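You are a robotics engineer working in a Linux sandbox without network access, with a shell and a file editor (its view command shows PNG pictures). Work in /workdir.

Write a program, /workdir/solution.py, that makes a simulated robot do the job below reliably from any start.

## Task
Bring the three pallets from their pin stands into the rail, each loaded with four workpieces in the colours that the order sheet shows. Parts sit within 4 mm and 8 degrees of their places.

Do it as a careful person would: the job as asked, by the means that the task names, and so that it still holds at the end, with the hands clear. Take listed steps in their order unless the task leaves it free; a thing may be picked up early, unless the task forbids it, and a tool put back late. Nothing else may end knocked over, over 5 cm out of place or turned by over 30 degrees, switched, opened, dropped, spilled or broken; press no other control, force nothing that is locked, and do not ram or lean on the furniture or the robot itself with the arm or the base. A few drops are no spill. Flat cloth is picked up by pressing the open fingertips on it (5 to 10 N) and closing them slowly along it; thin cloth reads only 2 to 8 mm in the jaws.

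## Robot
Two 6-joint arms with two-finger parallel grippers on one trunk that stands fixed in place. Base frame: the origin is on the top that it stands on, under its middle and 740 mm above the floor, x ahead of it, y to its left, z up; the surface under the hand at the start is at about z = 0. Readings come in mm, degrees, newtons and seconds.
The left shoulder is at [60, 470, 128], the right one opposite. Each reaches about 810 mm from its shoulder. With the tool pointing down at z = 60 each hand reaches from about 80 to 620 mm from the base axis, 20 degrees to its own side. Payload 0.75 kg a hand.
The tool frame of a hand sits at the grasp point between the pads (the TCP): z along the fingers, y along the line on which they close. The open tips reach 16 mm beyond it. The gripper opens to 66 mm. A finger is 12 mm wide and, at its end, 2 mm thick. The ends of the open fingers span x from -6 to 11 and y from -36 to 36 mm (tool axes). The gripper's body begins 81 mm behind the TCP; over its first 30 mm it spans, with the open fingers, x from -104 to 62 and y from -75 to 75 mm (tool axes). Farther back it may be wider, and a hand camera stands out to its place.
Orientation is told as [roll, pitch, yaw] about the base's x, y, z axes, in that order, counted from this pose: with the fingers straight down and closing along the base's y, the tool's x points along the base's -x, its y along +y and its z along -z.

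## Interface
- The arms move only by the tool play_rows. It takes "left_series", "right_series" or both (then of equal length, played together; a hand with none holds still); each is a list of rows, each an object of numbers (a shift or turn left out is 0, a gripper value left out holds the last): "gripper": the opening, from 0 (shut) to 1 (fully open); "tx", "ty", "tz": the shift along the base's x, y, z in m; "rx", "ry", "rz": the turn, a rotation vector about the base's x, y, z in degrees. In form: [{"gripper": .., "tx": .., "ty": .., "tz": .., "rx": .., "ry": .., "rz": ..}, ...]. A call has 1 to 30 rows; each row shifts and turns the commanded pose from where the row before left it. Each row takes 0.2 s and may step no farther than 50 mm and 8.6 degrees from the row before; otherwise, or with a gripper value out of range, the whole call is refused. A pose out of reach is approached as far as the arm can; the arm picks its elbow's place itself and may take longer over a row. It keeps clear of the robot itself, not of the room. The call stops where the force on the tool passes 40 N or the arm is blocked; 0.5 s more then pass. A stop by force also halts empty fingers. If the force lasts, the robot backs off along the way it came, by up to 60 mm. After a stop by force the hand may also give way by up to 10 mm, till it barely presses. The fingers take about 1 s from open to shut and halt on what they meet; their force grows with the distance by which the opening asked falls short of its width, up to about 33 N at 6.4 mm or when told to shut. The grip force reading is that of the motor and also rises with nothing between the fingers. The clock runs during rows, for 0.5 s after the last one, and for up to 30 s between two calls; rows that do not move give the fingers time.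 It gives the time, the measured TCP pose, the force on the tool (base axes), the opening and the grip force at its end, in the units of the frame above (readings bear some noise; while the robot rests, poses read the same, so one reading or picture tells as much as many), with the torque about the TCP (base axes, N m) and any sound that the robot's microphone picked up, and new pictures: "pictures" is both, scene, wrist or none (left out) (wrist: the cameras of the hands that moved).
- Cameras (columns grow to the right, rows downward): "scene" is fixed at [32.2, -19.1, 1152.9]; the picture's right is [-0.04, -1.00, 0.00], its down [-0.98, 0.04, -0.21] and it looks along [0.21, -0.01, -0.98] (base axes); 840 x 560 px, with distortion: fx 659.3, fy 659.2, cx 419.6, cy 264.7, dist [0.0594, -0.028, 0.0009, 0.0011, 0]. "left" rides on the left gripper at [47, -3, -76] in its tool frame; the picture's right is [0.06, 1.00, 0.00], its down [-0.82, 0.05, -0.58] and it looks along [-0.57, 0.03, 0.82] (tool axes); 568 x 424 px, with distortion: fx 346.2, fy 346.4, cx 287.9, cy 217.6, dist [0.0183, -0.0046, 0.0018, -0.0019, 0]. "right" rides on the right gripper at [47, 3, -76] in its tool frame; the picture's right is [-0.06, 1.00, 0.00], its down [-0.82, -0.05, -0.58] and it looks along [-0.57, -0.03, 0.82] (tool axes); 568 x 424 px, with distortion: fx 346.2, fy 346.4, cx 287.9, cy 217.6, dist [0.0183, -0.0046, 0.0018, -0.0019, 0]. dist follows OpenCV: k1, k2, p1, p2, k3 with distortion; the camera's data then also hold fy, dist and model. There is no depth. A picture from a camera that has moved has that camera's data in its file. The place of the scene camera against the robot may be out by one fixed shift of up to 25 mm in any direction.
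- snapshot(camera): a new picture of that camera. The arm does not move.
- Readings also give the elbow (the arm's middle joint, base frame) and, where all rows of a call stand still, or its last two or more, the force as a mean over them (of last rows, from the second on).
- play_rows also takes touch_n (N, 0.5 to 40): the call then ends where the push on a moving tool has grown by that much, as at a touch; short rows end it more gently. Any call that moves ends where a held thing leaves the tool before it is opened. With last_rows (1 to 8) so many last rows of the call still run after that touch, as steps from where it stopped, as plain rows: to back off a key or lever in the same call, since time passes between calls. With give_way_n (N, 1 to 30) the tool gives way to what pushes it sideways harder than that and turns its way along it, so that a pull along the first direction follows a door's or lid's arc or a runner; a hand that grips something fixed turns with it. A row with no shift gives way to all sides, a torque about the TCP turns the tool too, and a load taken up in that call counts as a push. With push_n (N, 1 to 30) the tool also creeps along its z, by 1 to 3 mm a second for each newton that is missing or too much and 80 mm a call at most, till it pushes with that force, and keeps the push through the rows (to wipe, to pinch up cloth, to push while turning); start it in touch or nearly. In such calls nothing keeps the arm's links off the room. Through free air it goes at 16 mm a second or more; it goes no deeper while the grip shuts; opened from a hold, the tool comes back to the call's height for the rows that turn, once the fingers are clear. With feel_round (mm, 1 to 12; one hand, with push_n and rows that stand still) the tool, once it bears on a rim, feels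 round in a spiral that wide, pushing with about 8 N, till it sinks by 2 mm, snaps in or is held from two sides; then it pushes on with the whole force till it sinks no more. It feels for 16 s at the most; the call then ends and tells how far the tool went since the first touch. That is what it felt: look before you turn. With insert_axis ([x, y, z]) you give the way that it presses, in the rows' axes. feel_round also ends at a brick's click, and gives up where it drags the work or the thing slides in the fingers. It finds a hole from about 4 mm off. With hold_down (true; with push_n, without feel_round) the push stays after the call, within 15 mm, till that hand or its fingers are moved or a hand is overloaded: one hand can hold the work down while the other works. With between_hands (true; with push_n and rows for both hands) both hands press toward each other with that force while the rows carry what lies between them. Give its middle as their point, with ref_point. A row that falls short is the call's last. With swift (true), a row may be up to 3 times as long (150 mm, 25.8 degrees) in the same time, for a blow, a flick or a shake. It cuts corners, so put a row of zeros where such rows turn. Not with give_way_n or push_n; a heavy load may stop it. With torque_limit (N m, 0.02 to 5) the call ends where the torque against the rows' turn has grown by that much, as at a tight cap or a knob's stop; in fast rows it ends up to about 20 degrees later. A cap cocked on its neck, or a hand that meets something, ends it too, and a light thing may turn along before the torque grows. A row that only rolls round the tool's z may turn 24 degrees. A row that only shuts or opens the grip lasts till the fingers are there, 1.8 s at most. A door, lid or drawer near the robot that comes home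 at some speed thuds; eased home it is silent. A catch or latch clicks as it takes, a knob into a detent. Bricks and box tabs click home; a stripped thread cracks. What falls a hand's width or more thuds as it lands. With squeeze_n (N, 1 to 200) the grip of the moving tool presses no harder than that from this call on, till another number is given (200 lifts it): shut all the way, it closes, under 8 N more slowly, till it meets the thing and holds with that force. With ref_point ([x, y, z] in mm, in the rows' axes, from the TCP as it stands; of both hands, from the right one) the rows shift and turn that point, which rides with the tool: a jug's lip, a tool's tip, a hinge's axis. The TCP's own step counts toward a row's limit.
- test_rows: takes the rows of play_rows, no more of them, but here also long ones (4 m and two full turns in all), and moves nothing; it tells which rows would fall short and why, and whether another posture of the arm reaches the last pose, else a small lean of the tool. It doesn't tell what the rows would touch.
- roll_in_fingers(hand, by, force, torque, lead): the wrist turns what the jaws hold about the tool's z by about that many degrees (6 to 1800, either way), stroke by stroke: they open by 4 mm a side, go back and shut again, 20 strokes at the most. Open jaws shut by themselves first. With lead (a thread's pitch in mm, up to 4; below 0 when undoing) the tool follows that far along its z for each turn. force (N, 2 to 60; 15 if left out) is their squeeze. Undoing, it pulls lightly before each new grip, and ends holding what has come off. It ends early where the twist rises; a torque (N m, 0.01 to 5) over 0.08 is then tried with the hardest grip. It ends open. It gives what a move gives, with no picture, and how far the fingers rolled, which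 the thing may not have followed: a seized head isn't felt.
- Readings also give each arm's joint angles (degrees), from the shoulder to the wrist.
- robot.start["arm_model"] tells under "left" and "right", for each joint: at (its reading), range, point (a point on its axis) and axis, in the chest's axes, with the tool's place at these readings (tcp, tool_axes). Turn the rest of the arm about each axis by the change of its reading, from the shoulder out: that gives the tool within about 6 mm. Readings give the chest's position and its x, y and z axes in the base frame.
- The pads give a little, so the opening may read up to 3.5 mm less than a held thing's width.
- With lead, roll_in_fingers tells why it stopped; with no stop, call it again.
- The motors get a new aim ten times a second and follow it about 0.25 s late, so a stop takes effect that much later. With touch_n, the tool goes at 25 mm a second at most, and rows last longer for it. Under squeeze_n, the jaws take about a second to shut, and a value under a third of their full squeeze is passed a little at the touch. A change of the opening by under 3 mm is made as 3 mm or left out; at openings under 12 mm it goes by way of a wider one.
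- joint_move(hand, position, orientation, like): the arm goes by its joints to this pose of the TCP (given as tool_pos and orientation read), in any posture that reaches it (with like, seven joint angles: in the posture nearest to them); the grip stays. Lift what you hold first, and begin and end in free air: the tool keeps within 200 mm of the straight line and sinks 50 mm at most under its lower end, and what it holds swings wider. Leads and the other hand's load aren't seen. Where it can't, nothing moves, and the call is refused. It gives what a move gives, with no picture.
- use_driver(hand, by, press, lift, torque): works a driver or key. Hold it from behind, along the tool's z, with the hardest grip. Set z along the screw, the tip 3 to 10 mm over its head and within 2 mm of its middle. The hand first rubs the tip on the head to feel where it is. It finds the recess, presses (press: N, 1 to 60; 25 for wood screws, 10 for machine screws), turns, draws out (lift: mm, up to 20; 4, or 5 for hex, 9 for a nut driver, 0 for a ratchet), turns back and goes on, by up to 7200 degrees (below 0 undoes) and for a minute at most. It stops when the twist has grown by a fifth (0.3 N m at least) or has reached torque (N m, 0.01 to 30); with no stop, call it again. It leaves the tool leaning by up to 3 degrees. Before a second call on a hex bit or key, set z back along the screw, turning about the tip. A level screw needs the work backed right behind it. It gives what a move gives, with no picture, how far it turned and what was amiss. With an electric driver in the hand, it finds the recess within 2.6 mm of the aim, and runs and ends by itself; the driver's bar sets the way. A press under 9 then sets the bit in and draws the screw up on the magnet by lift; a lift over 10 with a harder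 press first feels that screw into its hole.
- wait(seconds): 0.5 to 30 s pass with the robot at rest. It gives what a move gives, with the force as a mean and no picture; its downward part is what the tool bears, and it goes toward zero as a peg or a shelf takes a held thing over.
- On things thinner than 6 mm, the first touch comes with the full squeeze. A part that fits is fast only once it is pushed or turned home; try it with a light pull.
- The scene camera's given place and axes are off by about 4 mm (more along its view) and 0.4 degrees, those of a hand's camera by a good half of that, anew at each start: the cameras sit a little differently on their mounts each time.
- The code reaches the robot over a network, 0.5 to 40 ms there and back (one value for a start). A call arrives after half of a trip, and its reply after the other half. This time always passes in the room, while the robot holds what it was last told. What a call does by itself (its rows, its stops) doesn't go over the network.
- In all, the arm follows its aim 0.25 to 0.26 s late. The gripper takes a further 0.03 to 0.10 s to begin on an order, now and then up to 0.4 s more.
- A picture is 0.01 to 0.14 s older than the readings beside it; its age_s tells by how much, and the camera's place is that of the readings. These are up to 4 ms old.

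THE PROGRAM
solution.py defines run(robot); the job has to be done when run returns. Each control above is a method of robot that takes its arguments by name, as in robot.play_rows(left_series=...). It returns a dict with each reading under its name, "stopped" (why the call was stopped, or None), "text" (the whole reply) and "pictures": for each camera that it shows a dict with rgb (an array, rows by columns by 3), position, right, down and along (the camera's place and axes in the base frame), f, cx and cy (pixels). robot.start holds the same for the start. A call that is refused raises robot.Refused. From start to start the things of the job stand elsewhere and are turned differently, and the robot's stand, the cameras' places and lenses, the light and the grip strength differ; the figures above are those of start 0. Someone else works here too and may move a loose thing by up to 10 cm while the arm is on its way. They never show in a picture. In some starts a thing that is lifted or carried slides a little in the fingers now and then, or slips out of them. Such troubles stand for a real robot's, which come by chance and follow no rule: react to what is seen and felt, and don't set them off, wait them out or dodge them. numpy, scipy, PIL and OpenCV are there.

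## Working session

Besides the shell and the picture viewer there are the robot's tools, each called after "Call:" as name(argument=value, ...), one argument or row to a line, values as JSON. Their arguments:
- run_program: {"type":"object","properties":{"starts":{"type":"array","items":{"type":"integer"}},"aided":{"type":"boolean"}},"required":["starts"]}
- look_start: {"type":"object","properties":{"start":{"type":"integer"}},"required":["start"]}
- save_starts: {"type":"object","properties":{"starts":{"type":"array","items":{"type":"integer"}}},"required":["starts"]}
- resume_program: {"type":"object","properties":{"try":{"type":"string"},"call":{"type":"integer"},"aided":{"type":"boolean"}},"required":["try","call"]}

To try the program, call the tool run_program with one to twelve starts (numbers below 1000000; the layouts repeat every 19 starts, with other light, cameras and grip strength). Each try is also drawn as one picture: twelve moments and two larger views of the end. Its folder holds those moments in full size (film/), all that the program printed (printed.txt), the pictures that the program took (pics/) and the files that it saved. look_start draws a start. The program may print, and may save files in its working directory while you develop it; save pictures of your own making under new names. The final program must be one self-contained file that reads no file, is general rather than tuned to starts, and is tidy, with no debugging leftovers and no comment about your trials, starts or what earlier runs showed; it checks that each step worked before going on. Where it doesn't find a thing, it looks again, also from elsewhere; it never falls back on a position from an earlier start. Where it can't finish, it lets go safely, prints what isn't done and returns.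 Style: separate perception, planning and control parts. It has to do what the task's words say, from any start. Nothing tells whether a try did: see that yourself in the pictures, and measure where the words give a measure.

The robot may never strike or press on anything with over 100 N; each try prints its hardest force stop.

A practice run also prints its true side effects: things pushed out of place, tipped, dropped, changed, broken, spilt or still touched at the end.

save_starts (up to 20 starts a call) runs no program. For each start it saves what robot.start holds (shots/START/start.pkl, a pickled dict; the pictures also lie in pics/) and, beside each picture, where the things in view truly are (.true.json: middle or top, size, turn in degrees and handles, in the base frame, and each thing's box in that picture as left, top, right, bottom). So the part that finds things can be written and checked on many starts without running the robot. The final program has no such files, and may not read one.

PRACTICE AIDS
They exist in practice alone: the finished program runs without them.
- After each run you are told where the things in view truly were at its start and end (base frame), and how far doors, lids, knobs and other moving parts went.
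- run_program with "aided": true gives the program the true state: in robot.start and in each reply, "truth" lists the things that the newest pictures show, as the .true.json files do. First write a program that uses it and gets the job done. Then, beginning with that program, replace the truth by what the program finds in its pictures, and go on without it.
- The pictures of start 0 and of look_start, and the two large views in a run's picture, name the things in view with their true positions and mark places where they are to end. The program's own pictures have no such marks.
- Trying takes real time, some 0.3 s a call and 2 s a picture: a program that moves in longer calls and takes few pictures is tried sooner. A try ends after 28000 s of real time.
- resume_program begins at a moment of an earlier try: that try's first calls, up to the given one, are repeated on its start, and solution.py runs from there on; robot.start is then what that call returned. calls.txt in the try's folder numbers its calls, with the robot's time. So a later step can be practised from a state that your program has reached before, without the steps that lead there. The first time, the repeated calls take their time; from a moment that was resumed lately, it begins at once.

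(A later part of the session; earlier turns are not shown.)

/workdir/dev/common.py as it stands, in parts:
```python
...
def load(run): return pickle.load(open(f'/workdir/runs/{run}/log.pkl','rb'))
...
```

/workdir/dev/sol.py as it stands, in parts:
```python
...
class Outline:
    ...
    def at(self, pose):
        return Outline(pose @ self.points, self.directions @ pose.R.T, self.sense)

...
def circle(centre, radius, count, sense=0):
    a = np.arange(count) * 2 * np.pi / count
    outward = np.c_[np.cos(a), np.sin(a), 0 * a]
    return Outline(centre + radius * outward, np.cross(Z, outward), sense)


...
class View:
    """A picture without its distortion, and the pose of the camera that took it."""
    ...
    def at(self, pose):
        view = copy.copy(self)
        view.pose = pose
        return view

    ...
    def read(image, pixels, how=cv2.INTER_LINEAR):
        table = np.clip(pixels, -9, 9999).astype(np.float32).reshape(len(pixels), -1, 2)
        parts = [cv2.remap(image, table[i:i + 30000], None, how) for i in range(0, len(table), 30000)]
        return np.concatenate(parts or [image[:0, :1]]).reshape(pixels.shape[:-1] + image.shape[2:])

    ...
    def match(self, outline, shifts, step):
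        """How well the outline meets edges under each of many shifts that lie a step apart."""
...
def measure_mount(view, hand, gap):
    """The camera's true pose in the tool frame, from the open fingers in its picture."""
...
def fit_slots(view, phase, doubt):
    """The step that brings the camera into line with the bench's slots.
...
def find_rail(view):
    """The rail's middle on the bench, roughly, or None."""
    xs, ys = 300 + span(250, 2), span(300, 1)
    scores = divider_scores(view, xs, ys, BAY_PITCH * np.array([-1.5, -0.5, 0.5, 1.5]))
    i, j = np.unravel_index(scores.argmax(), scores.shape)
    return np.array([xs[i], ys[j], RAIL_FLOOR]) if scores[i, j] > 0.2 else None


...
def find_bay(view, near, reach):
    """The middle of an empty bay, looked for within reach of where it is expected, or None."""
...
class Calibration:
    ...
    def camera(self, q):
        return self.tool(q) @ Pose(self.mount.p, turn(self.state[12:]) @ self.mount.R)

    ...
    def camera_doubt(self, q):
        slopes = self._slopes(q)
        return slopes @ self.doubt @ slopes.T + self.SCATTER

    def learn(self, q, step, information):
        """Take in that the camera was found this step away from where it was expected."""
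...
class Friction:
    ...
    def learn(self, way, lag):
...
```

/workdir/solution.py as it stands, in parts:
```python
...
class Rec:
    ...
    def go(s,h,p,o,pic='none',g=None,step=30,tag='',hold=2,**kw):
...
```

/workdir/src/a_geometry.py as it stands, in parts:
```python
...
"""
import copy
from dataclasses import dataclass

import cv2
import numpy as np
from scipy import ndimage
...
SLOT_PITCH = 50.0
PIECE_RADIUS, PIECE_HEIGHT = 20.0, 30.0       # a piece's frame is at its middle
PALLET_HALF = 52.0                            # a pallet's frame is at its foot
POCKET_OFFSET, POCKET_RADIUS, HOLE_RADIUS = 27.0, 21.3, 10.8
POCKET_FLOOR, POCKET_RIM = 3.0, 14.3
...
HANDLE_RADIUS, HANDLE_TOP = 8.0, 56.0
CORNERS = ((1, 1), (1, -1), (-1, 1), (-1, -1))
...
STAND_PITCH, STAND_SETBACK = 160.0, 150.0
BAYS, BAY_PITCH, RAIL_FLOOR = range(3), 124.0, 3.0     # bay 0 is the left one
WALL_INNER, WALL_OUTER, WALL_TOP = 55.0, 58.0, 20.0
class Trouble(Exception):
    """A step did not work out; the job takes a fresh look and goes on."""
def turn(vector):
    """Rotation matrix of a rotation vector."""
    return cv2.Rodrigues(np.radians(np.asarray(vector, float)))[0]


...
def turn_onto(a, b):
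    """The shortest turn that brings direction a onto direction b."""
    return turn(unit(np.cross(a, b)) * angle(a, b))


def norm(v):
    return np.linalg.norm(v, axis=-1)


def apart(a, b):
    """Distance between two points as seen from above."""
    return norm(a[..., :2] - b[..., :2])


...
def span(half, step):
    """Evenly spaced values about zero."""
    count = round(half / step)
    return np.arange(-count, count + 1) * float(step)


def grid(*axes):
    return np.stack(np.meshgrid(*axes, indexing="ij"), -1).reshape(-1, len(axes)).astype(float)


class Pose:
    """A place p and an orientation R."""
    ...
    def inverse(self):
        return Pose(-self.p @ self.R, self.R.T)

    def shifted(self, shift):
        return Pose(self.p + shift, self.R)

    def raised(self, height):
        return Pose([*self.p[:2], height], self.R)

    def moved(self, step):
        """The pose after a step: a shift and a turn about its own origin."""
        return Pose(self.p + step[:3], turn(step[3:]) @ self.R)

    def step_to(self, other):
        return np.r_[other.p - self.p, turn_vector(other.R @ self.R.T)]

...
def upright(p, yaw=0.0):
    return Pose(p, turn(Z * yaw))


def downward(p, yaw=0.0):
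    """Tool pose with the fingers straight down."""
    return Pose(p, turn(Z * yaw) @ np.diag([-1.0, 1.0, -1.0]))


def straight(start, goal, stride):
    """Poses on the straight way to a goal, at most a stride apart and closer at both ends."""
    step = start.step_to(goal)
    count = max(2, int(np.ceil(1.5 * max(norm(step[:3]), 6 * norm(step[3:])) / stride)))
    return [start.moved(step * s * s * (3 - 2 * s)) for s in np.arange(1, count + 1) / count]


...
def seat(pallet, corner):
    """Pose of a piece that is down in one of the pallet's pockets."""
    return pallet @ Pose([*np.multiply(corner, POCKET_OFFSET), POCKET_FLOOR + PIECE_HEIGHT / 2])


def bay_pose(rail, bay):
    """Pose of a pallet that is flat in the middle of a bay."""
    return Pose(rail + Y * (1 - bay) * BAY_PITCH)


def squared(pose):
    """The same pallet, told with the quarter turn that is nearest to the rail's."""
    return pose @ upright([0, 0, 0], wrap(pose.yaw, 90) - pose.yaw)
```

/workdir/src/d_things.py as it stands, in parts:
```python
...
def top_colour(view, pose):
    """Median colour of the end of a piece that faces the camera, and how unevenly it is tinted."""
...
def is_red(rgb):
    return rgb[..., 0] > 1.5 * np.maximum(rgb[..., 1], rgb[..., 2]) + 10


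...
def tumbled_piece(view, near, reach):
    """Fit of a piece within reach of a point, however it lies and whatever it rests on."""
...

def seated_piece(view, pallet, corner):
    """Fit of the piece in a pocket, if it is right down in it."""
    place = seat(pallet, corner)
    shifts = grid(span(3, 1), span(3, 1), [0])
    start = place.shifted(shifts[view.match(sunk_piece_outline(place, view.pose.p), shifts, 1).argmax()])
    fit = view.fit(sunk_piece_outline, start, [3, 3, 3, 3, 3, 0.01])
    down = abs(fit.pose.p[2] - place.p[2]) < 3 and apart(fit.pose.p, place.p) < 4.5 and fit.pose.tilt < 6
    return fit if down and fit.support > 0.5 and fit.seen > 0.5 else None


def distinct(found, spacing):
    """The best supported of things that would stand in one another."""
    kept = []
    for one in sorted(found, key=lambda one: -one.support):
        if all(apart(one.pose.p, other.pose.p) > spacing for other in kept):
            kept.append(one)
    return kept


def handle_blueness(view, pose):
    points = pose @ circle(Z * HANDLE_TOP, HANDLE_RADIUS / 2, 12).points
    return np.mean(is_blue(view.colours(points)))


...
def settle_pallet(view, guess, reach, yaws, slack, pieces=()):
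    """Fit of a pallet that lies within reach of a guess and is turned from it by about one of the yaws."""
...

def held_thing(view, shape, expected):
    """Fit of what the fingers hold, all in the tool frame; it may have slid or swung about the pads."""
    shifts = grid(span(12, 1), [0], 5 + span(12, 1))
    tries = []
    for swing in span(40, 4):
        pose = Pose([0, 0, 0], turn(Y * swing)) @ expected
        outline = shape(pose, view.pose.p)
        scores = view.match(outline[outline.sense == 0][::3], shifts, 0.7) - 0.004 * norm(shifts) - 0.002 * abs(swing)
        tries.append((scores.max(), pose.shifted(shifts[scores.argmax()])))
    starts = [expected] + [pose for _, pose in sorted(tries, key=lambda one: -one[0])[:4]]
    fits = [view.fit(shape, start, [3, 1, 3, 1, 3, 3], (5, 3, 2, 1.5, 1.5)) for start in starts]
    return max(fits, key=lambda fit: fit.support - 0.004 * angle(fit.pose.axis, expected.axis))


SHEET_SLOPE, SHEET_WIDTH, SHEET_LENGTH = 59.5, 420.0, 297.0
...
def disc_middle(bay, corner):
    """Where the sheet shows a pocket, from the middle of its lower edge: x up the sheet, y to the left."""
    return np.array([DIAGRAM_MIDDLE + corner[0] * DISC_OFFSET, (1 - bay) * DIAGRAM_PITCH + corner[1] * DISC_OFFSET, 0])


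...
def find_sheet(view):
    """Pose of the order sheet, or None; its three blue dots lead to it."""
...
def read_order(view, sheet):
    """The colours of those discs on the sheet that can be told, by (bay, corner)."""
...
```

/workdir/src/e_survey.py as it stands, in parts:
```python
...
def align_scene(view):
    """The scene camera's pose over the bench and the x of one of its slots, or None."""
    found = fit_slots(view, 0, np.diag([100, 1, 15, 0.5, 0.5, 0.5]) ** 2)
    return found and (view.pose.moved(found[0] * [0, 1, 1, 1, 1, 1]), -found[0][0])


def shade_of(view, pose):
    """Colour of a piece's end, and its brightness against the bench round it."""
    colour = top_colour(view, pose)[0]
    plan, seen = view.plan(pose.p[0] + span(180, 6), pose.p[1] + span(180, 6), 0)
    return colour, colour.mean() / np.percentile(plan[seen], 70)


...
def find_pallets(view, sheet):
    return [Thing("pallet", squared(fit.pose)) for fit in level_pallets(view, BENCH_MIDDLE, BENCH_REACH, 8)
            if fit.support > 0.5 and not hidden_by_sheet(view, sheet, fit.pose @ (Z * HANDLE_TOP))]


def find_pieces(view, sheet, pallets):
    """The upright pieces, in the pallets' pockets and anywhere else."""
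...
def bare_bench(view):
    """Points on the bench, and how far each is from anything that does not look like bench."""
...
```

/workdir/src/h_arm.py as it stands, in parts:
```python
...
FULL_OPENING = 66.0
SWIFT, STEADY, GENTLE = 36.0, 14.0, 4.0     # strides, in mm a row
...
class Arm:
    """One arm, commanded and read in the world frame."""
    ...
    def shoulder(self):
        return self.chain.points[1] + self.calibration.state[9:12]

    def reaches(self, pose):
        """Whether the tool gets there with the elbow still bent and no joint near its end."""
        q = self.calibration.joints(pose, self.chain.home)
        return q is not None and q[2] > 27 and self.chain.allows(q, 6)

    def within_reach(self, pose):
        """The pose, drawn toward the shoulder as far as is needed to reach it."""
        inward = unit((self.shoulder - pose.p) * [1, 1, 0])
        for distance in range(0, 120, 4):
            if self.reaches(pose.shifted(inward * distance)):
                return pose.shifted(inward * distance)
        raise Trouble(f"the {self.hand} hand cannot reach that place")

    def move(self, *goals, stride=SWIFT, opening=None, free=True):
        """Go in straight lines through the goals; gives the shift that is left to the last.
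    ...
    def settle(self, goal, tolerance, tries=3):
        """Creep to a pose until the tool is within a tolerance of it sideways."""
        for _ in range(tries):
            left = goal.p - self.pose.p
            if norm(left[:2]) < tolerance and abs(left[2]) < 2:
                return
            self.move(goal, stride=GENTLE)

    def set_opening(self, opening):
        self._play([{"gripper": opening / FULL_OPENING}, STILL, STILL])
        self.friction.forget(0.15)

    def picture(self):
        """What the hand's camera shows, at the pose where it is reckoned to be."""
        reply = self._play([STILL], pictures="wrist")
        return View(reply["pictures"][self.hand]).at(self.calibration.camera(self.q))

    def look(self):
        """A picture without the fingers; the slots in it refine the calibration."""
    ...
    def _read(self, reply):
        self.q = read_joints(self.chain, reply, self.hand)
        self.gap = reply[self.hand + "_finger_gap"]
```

```bash
cd /workdir; python - <<'E'
p='src/d_things.py'; s=open(p).read()
a=s.index('def seated_piece('); b=s.index('def distinct(')
s=s[:a]+'''def locate_piece(view, expected, sunk):
    """Pose of the piece that is about where it is expected, or None."""
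    shape = sunk_piece_outline if sunk else piece_outline
    shifts = grid(span(14, 1), span(14, 1), [0])
    start = expected.shifted(shifts[view.match(shape(expected, view.pose.p)[::2], shifts, 1).argmax()])
    fit = view.fit(shape, start, [4, 4, 3, 3, 3, 3])
    if fit.support < 0.6 or fit.seen < 0.6:
        fit = max(fit, tumbled_piece(view, expected.p, 24), key=lambda fit: fit.support)
    return fit.pose if fit.support > 0.5 and fit.seen > 0.5 else None


'''+s[b:]
s=s.replace('''def held_thing(view, shape, expected):''','''def locate_pallet(view, expected, pieces):
    """Pose of the pallet that is about where it is expected, or None."""
    fit = settle_pallet(view, expected, 12, span(8, 4), [4, 4, 3, 2, 2, 5], pieces)
    return squared(fit.pose) if fit.support > 0.5 and fit.seen > 0.4 else None


def held_thing(view, shape, expected):''')
open(p,'w').write(s)
E
cat > src/m_plan.py <<'E'
# =============================================================================
# Planning: room for the gripper
# =============================================================================

PAD = np.array([3.0, 0.0, 9.0])     # where the pads bear, in the tool frame
CARRY_HEIGHT = 70.0                 # passes over the pins and the handles in the rail
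ROOM = 6.0


@dataclass(frozen=True)
class Handling:
    """How a kind of thing is taken and put down; heights are along its own axis."""
    shape: object
    bottom: float
    top: float
    held_at: float
    width: float            # the gap that the jaws read round it
    opening: float          # for coming to it
    release: float          # the opening for letting it go
    mouth: float            # how far above its place it first meets the guides
    viewpoint: tuple        # where it is looked at from, in the frame of its grasp


PIECE = Handling(piece_outline, -PIECE_HEIGHT / 2, PIECE_HEIGHT / 2, 8, 38.8, 54, 46, 11.3, (0, 0, -50))
PALLET = Handling(pallet_outline, 0, HANDLE_TOP, 42, 15.1, 34, 26, 23, (45, 0, -65))


def handling(thing):
    return PALLET if thing.kind == "pallet" else PIECE


class Solid:
    """A box about a pose, with its upright edges rounded."""

    def __init__(self, pose, half, rounding=0.0):
        self.local, self.half, self.rounding = pose.inverse(), np.array(half, float), rounding

    def distance(self, points):
        def outside(excess):
            return norm(np.maximum(excess, 0)) + np.minimum(excess.max(-1), 0)

        excess = np.abs(self.local @ points) - self.half
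        return outside(np.c_[outside(excess[:, :2] + self.rounding) - self.rounding, excess[:, 2]])


def column(foot, radius, height):
    return Solid(foot @ Pose(Z * height / 2), [radius, radius, height / 2], radius)


def solids_of(thing):
    if thing.kind != "pallet":
        return [column(thing.pose @ Pose(Z * PIECE.bottom), PIECE_RADIUS, PIECE_HEIGHT)]
    return [Solid(thing.pose @ Pose(Z * POCKET_RIM / 2), [PALLET_HALF, PALLET_HALF, POCKET_RIM / 2], 25),
            column(thing.pose, HANDLE_RADIUS, HANDLE_TOP)]


def fixture_solids(rail, sheet):
    """The bench, the camera's mast, the rail, the stands and the sheet."""
    solids = [Solid(Pose(-50 * Z), [2000, 2000, 50]), column(Pose(0 * Z), 24, 1000), column(Pose(0 * Z), 55, 30),
              Solid(sheet @ Pose([SHEET_LENGTH / 2, 0, -80]), [SHEET_LENGTH / 2, SHEET_WIDTH / 2, 80])]
    for bay in BAYS:
        middle = bay_pose(rail, bay).raised(0)
        solids.append(column(Pose([rail[0] + STAND_SETBACK, rail[1] + (1 - bay) * STAND_PITCH, 0]), 41, 61))
        for side in (-1, 1):
            solids += [Solid(middle.shifted(X * side * 56.5), [1.5, 68, WALL_TOP]),
                       Solid(middle.shifted(X * side * 58), [2.5, 18, 26]),
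                       Solid(middle.shifted(Y * side * BAY_PITCH / 2), [WALL_INNER, 5, 14])]
    return solids


def gripper_points(opening):
    """Points on the fingers, the camera and the gripper's body, in the tool frame."""
    sections = [(16.5, (-2, 3.5, 9), 3), (8, (-3, 10), 7), (0, (-5, 12), 10), (-15, (-7, 15), 18),
                (-35, (-10, 18), 26), (-60, (-14, 22), 36)]     # z, the xs across, thickness
    fingers = [[x, side * (opening / 2 + y), z] for z, xs, thickness in sections
               for x in xs for y in (0, thickness) for side in (-1, 1)]
    return np.concatenate([fingers, grid([32, 62], [-22, 0, 22], [-62]),
                           grid(np.linspace(-104, 62, 7), np.linspace(-75, 75, 7), [-81, -130])])


def load_points(thing, grip):
    """Points on the lower edge of a held thing, in the tool frame."""
    radius = 63 if thing.kind == "pallet" else PIECE_RADIUS
    return grip @ circle(Z * handling(thing).bottom, radius, 20).points


def clearance(points, poses, solids):
    cloud = np.concatenate([pose @ points for pose in poses])
    return min(solid.distance(cloud).min() for solid in solids)


def lifted(pose, points, height=CARRY_HEIGHT):
    """The pose, raised as far as is needed for all the points to be at or above a height."""
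    return pose.shifted(Z * max(0.0, height - (pose @ points)[:, 2].min()))


def route(arm, goal, points, solids):
    """Poses for going up, across and down to a goal, by the lowest way that has room."""
    ways = []
    for height in CARRY_HEIGHT + np.array([0, 25, 50, 90]):
        up, over = lifted(arm.pose, points, height), lifted(goal, points, height)
        near, far = sorted((up, over), key=lambda pose: pose.p[0])
        bend = up.moved(up.step_to(over) / 2)
        bend.p[:2] = near.p[0], far.p[1]
        for detour, way in enumerate(([up, over], [up, bend, over])):
            poses = [pose for start, end in zip(way, way[1:]) for pose in straight(start, end, 25)]
            if all(arm.reaches(pose, 22) for pose in way):
                room = min(clearance(points, poses, solids), ROOM)
                ways.append((room - 0.01 * height - detour, room, way))
                if room == ROOM:
                    return way + [goal]
    if not ways or max(ways, key=lambda way: way[0])[1] < 0:
        raise Trouble(f"there is no clear way for the {arm.hand} hand")
    return max(ways, key=lambda way: way[0])[2] + [goal]


def best_pose(arm, options, points, solids, carried):
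    """Of (penalty, pose) options, the one in reach that weighs room best against its penalty."""
    best, merit = None, -np.inf
    for penalty, pose in sorted(options, key=lambda option: option[0]):
        if ROOM - penalty <= merit:
            break
        room = min(clearance(points, [pose], solids), ROOM)
        if room > 0 and room - penalty > merit and arm.reaches(pose) and arm.reaches(pose.shifted(Z * carried)):
            best, merit = pose, room - penalty
    if best is None:
        raise Trouble(f"there is no room for the {arm.hand} hand")
    return best


def plan_grasp(arm, thing, yaw, solids):
    """Tool pose for taking a thing: about this yaw, and square to the thing, as far as there is room."""
    rule, options = handling(thing), []
    axis = thing.pose.axis if thing.pose.tilt > 5 else Z
    for roll in yaw + np.arange(-180, 180, 15):
        for lean in span(40, 8):
            R = turn_onto(Z, axis) @ downward(Z, roll).R @ turn(Y * lean)
            pose = Pose(thing.pose @ (Z * rule.held_at) - R @ PAD, R)
            if abs(pose.yaw) < 85 and pose.tilt > 135:
                options.append((0.04 * abs(roll - yaw) + 0.2 * abs(lean) + 0.1 * (180 - pose.tilt), pose))
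    carried = max(0, CARRY_HEIGHT - thing.pose.p[2] - rule.bottom)
    return best_pose(arm, options, gripper_points(rule.opening), solids, carried)


def plan_release(arm, thing, grip, target, yaw, solids):
    """Tool pose that stands a held thing at a target, at about this yaw."""
    rule = handling(thing)
    if thing.kind == "pallet":
        poses = [target @ upright([0, 0, 0], quarter) @ grip.inverse() for quarter in (0, 90, 180, 270)]
    else:
        turns = [downward(Z, yaw + extra).R for extra in span(90, 15)]
        turns = [turn_onto(R @ grip.axis, Z) @ R for R in turns]
        poses = [Pose(target.p - R @ grip.p, R) for R in turns]
    options = [(0.1 * abs(pose.yaw - yaw), pose) for pose in poses if abs(pose.yaw) < 100]
    return best_pose(arm, options, gripper_points(rule.release), solids, CARRY_HEIGHT - target.p[2] - rule.bottom)


# =============================================================================
# Planning: what goes where, and by which hand
# =============================================================================

class Place(NamedTuple):
    bay: int
    corner: tuple = None    # a pocket; None stands for the bay itself

    def __str__(self):
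        bay = f"the {('left', 'middle', 'right')[self.bay]} bay"
        if self.corner is None:
            return bay
        return f"the {'back' if self.corner[0] > 0 else 'front'} {'left' if self.corner[1] > 0 else 'right'} pocket of {bay}"

    @property
    def yaw(self):
        """The tool's yaw at which the fingers have most room here."""
        return 45.0 * self.corner[0] * self.corner[1] if self.corner else 0.0


class Bench:
    """What is known to be where, and what is still to do."""

    REACH, EASY_REACH, HANDOVER = 590.0, 480.0, 5000.0

    def __init__(self, rail, sheet):
        self.rail, self.sheet = rail, sheet
        self.wanted = {Place(bay): "pallet" for bay in BAYS}
        self.things, self.bare = [], None
        self.done = {}              # place: the thing that was seen, from close by, to sit in it
        self.setbacks = Counter()   # by place

    def refresh(self, view):
        """Take stock from a picture of the scene camera."""
        self.sheet = find_sheet(view) or self.sheet
        done = {place: thing for place, thing in self.done.items()
                if place.corner is None and handle_blueness(view, thing.pose) > 0.5}
        pallets = list(done.values())
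        pallets += [pallet for pallet in find_pallets(view, self.sheet)
                    if all(apart(pallet.pose.p, known.pose.p) > PALLET_HALF for known in pallets)]
        pieces = find_pieces(view, self.sheet, pallets)
        for place in self.done:
            if place.corner and Place(place.bay) in done:
                done.update({place: piece for piece in pieces if piece.kind == self.wanted[place]
                             and apart(piece.pose.p, self.pose_of(place).p) < 6})
        self.done, self.things, self.bare = done, pallets + pieces, bare_bench(view)

    def pose_of(self, place):
        if place.corner is None:
            return bay_pose(self.rail, place.bay)
        return seat(self.done[Place(place.bay)].pose, place.corner)

    def loose(self):
        return [thing for thing in self.things if thing not in self.done.values()]

    def open_places(self):
        return [place for place in self.wanted if place not in self.done]

    def pieces_on(self, pallet):
        return [thing for thing in self.things
                if thing.kind != "pallet" and apart(thing.pose.p, pallet.pose.p) < PALLET_HALF]

    def solids(self, but=()):
        return fixture_solids(self.rail, self.sheet) + [
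            solid for thing in self.things if thing not in but for solid in solids_of(thing)]

    def blockers(self, thing, place):
        """Loose things that would be under this one at a place."""
        def size(one):
            return PALLET_HALF + 4 if one.kind == "pallet" else PIECE_RADIUS + 2

        return [other for other in self.loose() if other is not thing
                and apart(other.pose.p, self.pose_of(place).p) < size(thing) + size(other)]

    def strain(self, arm, point):
        distance = apart(point, arm.shoulder)
        return self.HANDOVER * (distance > self.REACH) + 3 * max(0, distance - self.EASY_REACH)

    def effort(self, arm, thing, place):
        start, end = thing.pose.p, self.pose_of(place).p
        return apart(start, end) + 2 * self.strain(arm, start) + self.strain(arm, end)

    def next_move(self, arms, busy):
        """(arm, thing, place) for the next step, or None; a place of None means out of the way."""
        places = [place for place in self.open_places() if place.corner is None] or self.open_places()
        things = self.loose()
        costs = np.array([[min(self.effort(arm, thing, place) for arm in arms) if thing.kind == self.wanted[place]
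                           else 1e6 for place in places] for thing in things]).reshape(len(things), len(places))
        moves = [(min(arms, key=lambda arm: self.effort(arm, things[i], places[j])), things[i], places[j])
                 for i, j in zip(*linear_sum_assignment(costs)) if costs[i, j] < 1e6]

        def rank(move):
            arm, thing, place = move
            in_rail = np.all(np.abs(thing.pose.p - self.rail)[:2] < [WALL_OUTER, 1.5 * BAY_PITCH])
            return (self.setbacks[place] // 2, bool(self.blockers(thing, place)), not in_rail,
                    arm is not busy, -abs(place.bay - 1), place)

        if not moves:
            return None
        arm, thing, place = min(moves, key=rank)
        for blocker in self.blockers(thing, place):
            return min(arms, key=lambda arm: apart(blocker.pose.p, arm.shoulder)), blocker, None
        return arm, thing, place if self.effort(arm, thing, place) < self.HANDOVER else None

    def free_spot(self, thing, arms):
        """A pose on the bare bench for a thing: near it, and in reach of both hands if that can be."""
        points, room = self.bare
        need = 75 if thing.kind == "pallet" else 42
        points = points[(room > need - 12) & (points[:, 0] > 110) & (points[:, 0] < 520)]
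        for solid in self.solids([thing])[1:]:
            points = points[solid.distance(points + Z * 10) > need]
        distances = np.array([apart(points, arm.shoulder) for arm in arms])
        costs = (apart(points, thing.pose.p) + 1000 * np.sum(distances > self.REACH - 40, 0)
                 + 1e4 * (distances.min(0) < 200))
        if not len(points):
            raise Trouble("there is no free spot on the bench")
        return Pose(points[costs.argmin()] - Z * handling(thing).bottom)


E
cat > src/p_job.py <<'E'
# =============================================================================
# The job
# =============================================================================

class Job:
    MOST_SETBACKS = 20

    def __init__(self, robot):
        self.robot = robot
        self.arms = [Arm(robot, hand) for hand in ("left", "right")]
        self.busy = None            # the arm that is out over the bench
        self.load = None            # what it holds, and that thing's pose in the tool frame
        self.bench = self.scene = self.slot_phase = None
        self.sightings = {}         # bay: the arm that measured it, and the pose that it found

    def run(self):
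        for _ in range(self.MOST_SETBACKS):
            try:
                if self.work():
                    print("All three pallets are in the rail, loaded as the sheet shows.")
                    return
            except (Trouble, self.robot.Refused) as trouble:
                print("Taking a fresh look:", trouble)
        self.give_up()

    def work(self):
        """One pass over what is left of the job; tells whether all is done."""
        if self.load:
            self.set_aside(self.busy)
        self.survey()
        self.read_sheet()
        while move := self.bench.next_move(self.arms, self.busy):
            self.bring(*move)
        if self.bench.open_places():
            raise Trouble("nothing is in sight for " + ", ".join(map(str, self.bench.open_places())))
        for bay, (arm, _) in self.sightings.items():
            self.bring(arm, self.bench.done[Place(bay)], Place(bay))
        self.survey()
        return not self.bench.open_places()

    def give_up(self):
        try:
            if self.load:
                self.drop_gently(self.busy)
            self.use(None)
        except (Trouble, self.robot.Refused) as trouble:
            print("Could not draw back:", trouble)
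        if self.bench is None:
            print("Not done: the rail and the order sheet were not found, so nothing was moved.")
        else:
            for place in self.bench.open_places():
                print(f"Not done: {self.bench.wanted[place]} in {place}.")

    # --- Taking stock

    def survey(self):
        self.use(None)
        if self.bench is None:
            for arm in self.arms:
                arm.move(arm.pose.raised(max(arm.pose.p[2], 200)), self.rest_pose(arm), opening=FULL_OPENING)
        view = View(self.robot.snapshot(camera="scene")["pictures"]["scene"])
        if self.bench is None:
            self.scene, self.slot_phase = align_scene(view) or (view.pose, None)
            rail, sheet = find_rail(view.at(self.scene)), find_sheet(view.at(self.scene))
            if self.slot_phase is None or rail is None or sheet is None:
                raise Trouble("the bench, the rail or the order sheet is not in sight")
            self.bench = Bench(rail, sheet)
            self.note_order(view.at(self.scene), sheet)
        self.bench.refresh(view.at(self.scene))

    def note_order(self, view, sheet):
        self.bench.wanted.update({Place(*pocket): colour for pocket, colour in read_order(view, sheet).items()})

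    def read_sheet(self):
        """Read with a hand's camera what the scene camera could not make out."""
        for bay in BAYS:
            for aside in (0, 40, -40):
                if any(Place(bay, corner) not in self.bench.wanted for corner in CORNERS):
                    diagram = self.bench.sheet @ disc_middle(bay, (0, 0))
                    arm = self.use(min(self.arms, key=lambda arm: apart(diagram, arm.shoulder)))
                    self.travel(arm, arm.within_reach(
                        downward(diagram + [-150, aside, 130]) @ Pose([0, 0, 0], turn(-Y * 35))))
                    view = arm.look()
                    fit = view.fit(sheet_outline, self.bench.sheet, [8, 8, 4, 1, 3, 3], (16, 8, 4, 2))
                    if fit.support > 0.5:
                        self.note_order(view, fit.pose)
        if len(self.bench.wanted) < len(BAYS) * (1 + len(CORNERS)):
            raise Trouble("the order sheet cannot be read")

    def take_bearings(self, arm):
        """Teach an arm where it is: the slots tell all but which slot is which, and a bay tells that."""
        bay = min((self.bench.pose_of(Place(bay)).p for bay in BAYS), key=lambda p: apart(p, arm.shoulder))
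        outward = Y * np.sign(arm.shoulder[1])
        arm.calibration.mount = measure_mount(View(self.robot.start["pictures"][arm.hand]), arm.hand,
                                              self.robot.start[arm.hand + "_finger_gap"]) or arm.calibration.mount
        for back, aside in ((55, 0), (80, 20), (30, 20), (55, -30)):
            self.travel(arm, downward(bay + [-back, 0, 185] + outward * aside))
            view = arm.look()
            slots = fit_slots(view, self.slot_phase, arm.calibration.camera_doubt(arm.q))
            seen = find_bay(view.at(view.pose.moved(slots[0])), bay, 58) if slots else None
            if seen is not None:
                step = slots[0] + np.r_[round((bay - seen)[0] / SLOT_PITCH) * SLOT_PITCH, (bay - seen)[1], np.zeros(4)]
                if arm.calibration.learn(arm.q, step, slots[1] + np.diag([0, 1 / 3 ** 2, 0, 0, 0, 0])):
                    break
        else:
            raise Trouble(f"the {arm.hand} hand's camera does not find the rail")
        arm.slot_phase = self.slot_phase
        for aside, yaw in ((60, 45), (140, -45)):
            self.travel(arm, downward(bay + [-30, 0, 160] + outward * aside, yaw))
            arm.look()

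    def sight_bay(self, arm, bay):
        """Measure an empty bay with the arm that is to put a pallet into it."""
        expected = self.bench.pose_of(Place(bay)).p
        for back, height in ((45, 150), (60, 175), (35, 165)):
            self.travel(arm, arm.within_reach(downward(expected + [-back, 0, height])))
            view = arm.look()
            seen = find_bay(view, expected, 12)
            if seen is not None:
                arm.calibration.learn(arm.q, np.r_[0, (expected - seen)[1], np.zeros(4)], np.diag([0, 4, 0, 0, 0, 0]))
                seen = arm.calibration.camera(arm.q) @ (view.pose.inverse() @ seen)
                self.sightings[bay] = arm, Pose(seen).raised(RAIL_FLOOR)
                self.bench.rail[0] = seen[0]
                return
        raise Trouble(f"{Place(bay)} is not found, or not empty")

    # --- Getting about

    @staticmethod
    def rest_pose(arm):
        return downward([300, 560 * np.sign(arm.shoulder[1]), 230])

    def use(self, arm):
        """Make this the arm that works, with the other one out of the way and out of the picture."""
        if self.busy not in (None, arm):
            self.travel(self.busy, self.rest_pose(self.busy))
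        self.busy = arm
        if arm and arm.slot_phase is None:
            self.take_bearings(arm)
        return arm

    def travel(self, arm, goal):
        """Straight up out of whatever the hand is in, across, and down to a goal; an empty hand opens."""
        if self.load:
            points = np.concatenate([gripper_points(arm.gap), load_points(*self.load)])
            solids = self.bench.solids([self.load[0], *self.bench.pieces_on(self.load[0])])
        else:
            points, solids = gripper_points(FULL_OPENING), self.bench.solids()
        up, *onward = route(arm, goal, points, solids)
        if up.p[2] > arm.pose.p[2] + 1:
            arm.move(up, stride=STEADY)
        arm.move(*onward, opening=None if self.load else FULL_OPENING)

    # --- Moving one thing

    def bring(self, arm, thing, place):
        """Get a thing into a place, or out of the way, and see from close by that it is there."""
        self.use(arm)
        self.bench.setbacks[place] += 1
        if place and place.corner is None and self.sightings.get(place.bay, [None])[0] is not arm:
            self.sight_bay(arm, place.bay)
        yaw = place.yaw if place else 0.0
        for attempt in range(4):
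            self.examine(arm, thing, yaw)
            miss = self.miss(thing, place)
            if miss < (1.8 if attempt < 2 else 3.0):
                self.bench.done[place] = thing
                del self.bench.setbacks[place]
                return
            self.bench.done.pop(place, None)
            self.pick(arm, thing, yaw)
            if place is None:
                self.set_aside(arm)
                return
            if np.isfinite(miss):
                self.centre(arm, place)
            else:
                self.put(arm, place)
        raise Trouble(f"the {thing.kind} does not go into {place}")

    def miss(self, thing, place):
        """How far a thing that is down in its place is from the middle of it; infinite if it is not down."""
        if place is None:
            return np.inf
        target = self.bench.pose_of(place) if place.corner else self.sightings[place.bay][1]
        offset = apart(thing.pose.p, target.p)
        if offset > 7 or abs(thing.pose.p[2] - target.p[2]) > 3.5 or thing.pose.tilt > (6 if place.corner else 3):
            return np.inf
        return 0.0 if place.corner else offset + abs(np.radians(thing.pose.yaw)) * POCKET_OFFSET * 2 ** 0.5

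    def examine(self, arm, thing, yaw):
        """Bring a thing's pose up to date with the hand's camera."""
        grasp = self.grasp_for(arm, thing, yaw)
        for shift in ([0, 0, 0], [15, 8, -25]):
            self.travel(arm, arm.within_reach(grasp @ Pose(np.add(handling(thing).viewpoint, shift))))
            view = arm.look()
            if thing.kind == "pallet":
                pose = locate_pallet(view, thing.pose, [piece.pose for piece in self.bench.pieces_on(thing)])
            else:
                sunk = any(thing in self.bench.pieces_on(other) for other in self.bench.things if other.kind == "pallet")
                pose = locate_piece(view, thing.pose, sunk)
                if pose and is_red(top_colour(view, pose)[0]) != (thing.kind == "red"):
                    pose = None
            if pose:
                thing.pose = pose
                return
        raise Trouble(f"the {thing.kind} is not where it was")

    def grasp_for(self, arm, thing, yaw):
        if thing.kind == "pallet":
            yaw = thing.pose.yaw
        return plan_grasp(arm, thing, yaw, self.bench.solids([thing]))

    def pick(self, arm, thing, yaw):
        rule, grasp = handling(thing), self.grasp_for(arm, thing, yaw)
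        out = -grasp.axis
        above = grasp.shifted(out * (rule.top - rule.held_at + 14))
        arm.move(above.shifted(out * 14), stride=STEADY, opening=rule.opening)
        arm.move(above, stride=GENTLE)
        arm.settle(above, 1.2)
        if arm.move(grasp, stride=GENTLE * 2, free=False) @ out < -3.5:
            arm.move(above, stride=STEADY, free=False)
            raise Trouble(f"the fingers do not get down round the {thing.kind}")
        arm.set_opening(0)
        if abs(arm.gap - rule.width) > 2.5:
            arm.set_opening(rule.opening)
            raise Trouble(f"the fingers missed the {thing.kind}")
        grip = arm.pose.inverse() @ thing.pose
        self.load = thing, grip.shifted(-Y * (grip @ (Z * rule.held_at))[1])

    def put(self, arm, place):
        """Carry the load to a place, measure both from above, and lower it in."""
        thing = self.load[0]
        target = self.bench.pose_of(place) if place.corner else self.sightings[place.bay][1]
        for _ in range(3):
            view = self.hover(arm, target, place.yaw)
            if place.corner:
                target = self.measure_pocket(view, place)
            if self.lower(arm, target, place.yaw, handling(thing).mouth):
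                return
        raise Trouble(f"the {thing.kind} sticks on the way into {place}")

    def set_aside(self, arm):
        if arm.gap < handling(self.load[0]).width / 2:
            self.load = None
            return
        target = self.bench.free_spot(self.load[0], self.arms)
        self.hover(arm, target, 0.0)
        if not self.lower(arm, target, 0.0, 6):
            raise Trouble("something is in the way on the bench")

    def hover(self, arm, target, yaw):
        """Hold the load over a target and see how it sits in the fingers; gives the picture."""
        thing, grip = self.load
        tool = lifted(self.release_for(arm, target, yaw), load_points(thing, grip))
        self.travel(arm, arm.within_reach(tool @ Pose(-X * (15 if thing.kind != "pallet" else 0))))
        view = arm.look()
        fit = held_thing(view.at(arm.pose.inverse() @ view.pose), handling(thing).shape, grip)
        if arm.gap < handling(thing).width / 2 or fit.support < 0.45:
            raise Trouble(f"the {thing.kind} is not seen in the fingers")
        self.load = thing, fit.pose
        return view

    def measure_pocket(self, view, place):
        pallet = self.bench.done[Place(place.bay)]
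        thing, grip = self.load
        pieces = [piece.pose for piece in self.bench.pieces_on(pallet) if piece is not thing] + [self.busy.pose @ grip]
        fit = settle_pallet(view, upright(pallet.pose.raised(RAIL_FLOOR).p, pallet.pose.yaw), 6, span(3, 3),
                            [3, 3, 1, 0.3, 0.3, 2], pieces)
        if fit.support < 0.5:
            raise Trouble(f"{place} is not found, or not empty")
        pallet.pose = fit.pose
        return Pose(seat(fit.pose, place.corner).p)

    def release_for(self, arm, target, yaw):
        thing, grip = self.load
        return plan_release(arm, thing, grip, target, yaw, self.bench.solids([thing, *self.bench.pieces_on(thing)]))

    def lower(self, arm, target, yaw, mouth):
        """Ease the load down to a target and let go; tells whether it got there unhindered."""
        tool = self.release_for(arm, target, yaw)
        arm.move(tool.raised(arm.pose.p[2]), tool.shifted(Z * (mouth + 16)), stride=STEADY)
        for height in (9, 3):
            arm.move(tool.shifted(Z * (mouth + height)), stride=GENTLE)
        arm.settle(tool.shifted(Z * (mouth + 2.5)), 0.7)
        for height in np.linspace(mouth, 0.5, round(mouth / 5.5) + 1)[1:]:
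            if arm.move(tool.shifted(Z * height), stride=GENTLE, free=False)[2] < -2.5 and height > 1:
                return False
        self.release(arm, target)
        return True

    def centre(self, arm, place):
        """Ease a pallet that is down in its bay into the middle of it."""
        target = self.sightings[place.bay][1]
        tool = self.release_for(arm, target, 0.0).raised(arm.pose.p[2])
        arm.move(tool.shifted(Z * 3), stride=GENTLE)
        arm.settle(tool.shifted(Z * 2.5), 0.7)
        arm.move(tool, stride=GENTLE, free=False)
        self.release(arm, target)

    def release(self, arm, target):
        thing = self.load[0]
        arm.set_opening(handling(thing).release)
        thing.pose, self.load = target, None

    def drop_gently(self, arm):
        """Lower the load onto whatever is under it and let go."""
        thing, grip = self.load
        while (arm.pose @ load_points(thing, grip))[:, 2].min() > 0:
            if arm.move(arm.pose.shifted(-Z * 6), stride=GENTLE, free=False)[2] < -3:
                break
        self.release(arm, arm.pose @ grip)


def run(robot):
    Job(robot).run()
E
python - <<'E'
p='/workdir/src/a_geometry.py'; s=open(p).read()
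s=s.replace('''import copy
from dataclasses import dataclass
''','''import copy
from collections import Counter
from dataclasses import dataclass
from typing import NamedTuple
''')
open(p,'w').write(s)
p='/workdir/src/h_arm.py'; s=open(p).read()
s=s.replace("def reaches(self, pose):","def reaches(self, pose, bend=27):").replace("q[2] > 27","q[2] > bend")
open(p,'w').write(s)
E
cat > dev/tail.py <<'E'


# ------------------------------ development logging (not part of the solution)
import pickle as _pickle, sys as _sys, time as _time, traceback as _tb
np.set_printoptions(precision=1, suppress=True, linewidth=200, floatmode="fixed", sign=" ")
LOG, LOOKS, MOVES = [], [], []


class _Robot:
    def __init__(self, robot):
        self._r, self.start, self.Refused = robot, robot.start, robot.Refused
        LOG.append(("start", {}, robot.start))

    def __getattr__(self, name):
        def call(**k):
            o = getattr(self._r, name)(**k)
            LOG.append((name, k, o))
            snd = [l for l in o["text"].split("\n") if "sound" in l or "heard" in l]
            if o.get("stopped") or snd:
                print(f"[{len(LOG) - 1}] STOP", o.get("stopped"), snd)
            return o
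        return call


def _wrap(owner, name, after):
    get = owner.__getitem__ if isinstance(owner, dict) else lambda n: getattr(owner, n)
    old = get(name)

    def new(*a, **k):
        t = _time.process_time()
        r = old(*a, **k)
        after(r, _sys._getframe(1).f_code.co_name, _time.process_time() - t, *a, **k)
        return r
    owner.__setitem__(name, new) if isinstance(owner, dict) else setattr(owner, name, new)


def _n():
    return f"[{len(LOG) - 1} t{next(o['t'] for _, _, o in LOG[::-1] if 't' in o):.0f}]"


def _move(r, who, dt, arm, *goals, **k):
    MOVES.append(dict(i=len(LOG) - 1, who=who, hand=arm.hand, left=r, q=arm.q, command=arm.command, way=arm.way,
                      state=arm.friction.state.copy(), goal=goals[-1].p, free=k.get("free", True)))
    print(_n(), "   mv", who, arm.hand[0], goals[-1].p, "left", r, "rot %.1f" % norm(arm.pose.step_to(goals[-1])[3:]),
          "gap", arm.gap, "" if k.get("free", True) else f"F {LOG[-1][2][arm.hand + '_wrist_force']}")


def _look(r, who, dt, arm):
    LOOKS.append(dict(i=len(LOG) - 1, who=who, hand=arm.hand, q=arm.q, gap=arm.gap, cam=(r.pose.p, r.pose.R),
                      tool=(arm.pose.p, arm.pose.R), mount=(arm.calibration.mount.p, arm.calibration.mount.R)))
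    print(_n(), "  look", who, arm.hand, "cpu %.1f" % dt)


def _fit(name):
    def show(r, who, dt, *a, **k):
        print(_n(), "  ", name, who, r.pose.p, "yaw %.1f tilt %.1f sup %.2f seen %.2f" % (r.pose.yaw, r.pose.tilt, r.support, r.seen),
              "cpu %.1f" % dt) if who not in ("level_pallets", "<listcomp>", "standing_pieces") else None
    return show


def _refresh(r, who, dt, bench, view):
    LOOKS.append(dict(i=len(LOG) - 1, who="survey", hand="scene", cam=(view.pose.p, view.pose.R)))
    print(_n(), "SURVEY cpu %.1f rail" % dt, bench.rail, "sheet", bench.sheet.p, "order",
          "".join(bench.wanted.get(Place(b, c), "?")[0] for b in BAYS for c in CORNERS), "done", len(bench.done))
    for t in bench.loose():
        print("      loose", t.kind, t.pose.p, "yaw %.0f tilt %.0f" % (t.pose.yaw, t.pose.tilt),
              "" if t.kind == "pallet" else "shade %.2f" % shade_of(view, t.pose)[1])


_wrap(Arm, "move", _move)
_wrap(Arm, "look", _look)
_wrap(Arm, "set_opening", lambda r, who, dt, arm, o: print(_n(), "   grip", o, arm.gap))
_wrap(Calibration, "learn", lambda r, who, dt, c, q, step, info: print(_n(), "   cal", who, r, step[:3], np.round(step[3:] * 10), "/10"))
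_wrap(Bench, "refresh", _refresh)
_wrap(Bench, "next_move", lambda r, who, dt, *a: r and print(_n(), "MOVE", r[0].hand, r[1].kind, r[1].pose.p, "->", r[2]))
_wrap(Job, "miss", lambda r, who, dt, job, thing, place: print(_n(), "  miss %.2f" % r, thing.kind, thing.pose.p))
_wrap(View, "fit", lambda r, who, dt, *a, **k: _fit("fit")(r, who, dt) if who == "locate_piece" else None)
_wrap(globals(), "find_bay", lambda r, who, dt, v, near, reach: print(_n(), "   bay", r, "expected", near))
for _name in ("held_thing", "settle_pallet", "tumbled_piece"):
    _wrap(globals(), _name, _fit(_name))
_run = run


def run(robot):
    t = _time.time()
    try:
        _run(_Robot(robot))
    except Exception:
        print("CRASH", _tb.format_exc())
    finally:
        print("real", round(_time.time() - t), "cpu", round(_time.process_time()), "calls", len(LOG), "looks", len(LOOKS))
        if not getattr(robot, "offline", False):
            _pickle.dump(LOG, open("log.pkl", "wb"))
            _pickle.dump((LOOKS, MOVES), open("looks.pkl", "wb"))
E
cat > dev/build.sh <<'E'
#!/bin/bash
# build.sh [dev|final]: dev/sol.py always; solution.py with or without the logging tail
cd /workdir; cat src/[a-z]_*.py > dev/sol.py; python -c "import ast;ast.parse(open('dev/sol.py').read())" || exit 1
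cat dev/sol.py dev/tail.py > dev/soldev.py
[ "$1" = dev ] && cp dev/soldev.py solution.py
[ "$1" = final ] && cp dev/sol.py solution.py
python -m pyflakes dev/sol.py 2>/dev/null; true
E
dev/build.sh; wc -l dev/sol.py
```

```text
1675 dev/sol.py
```

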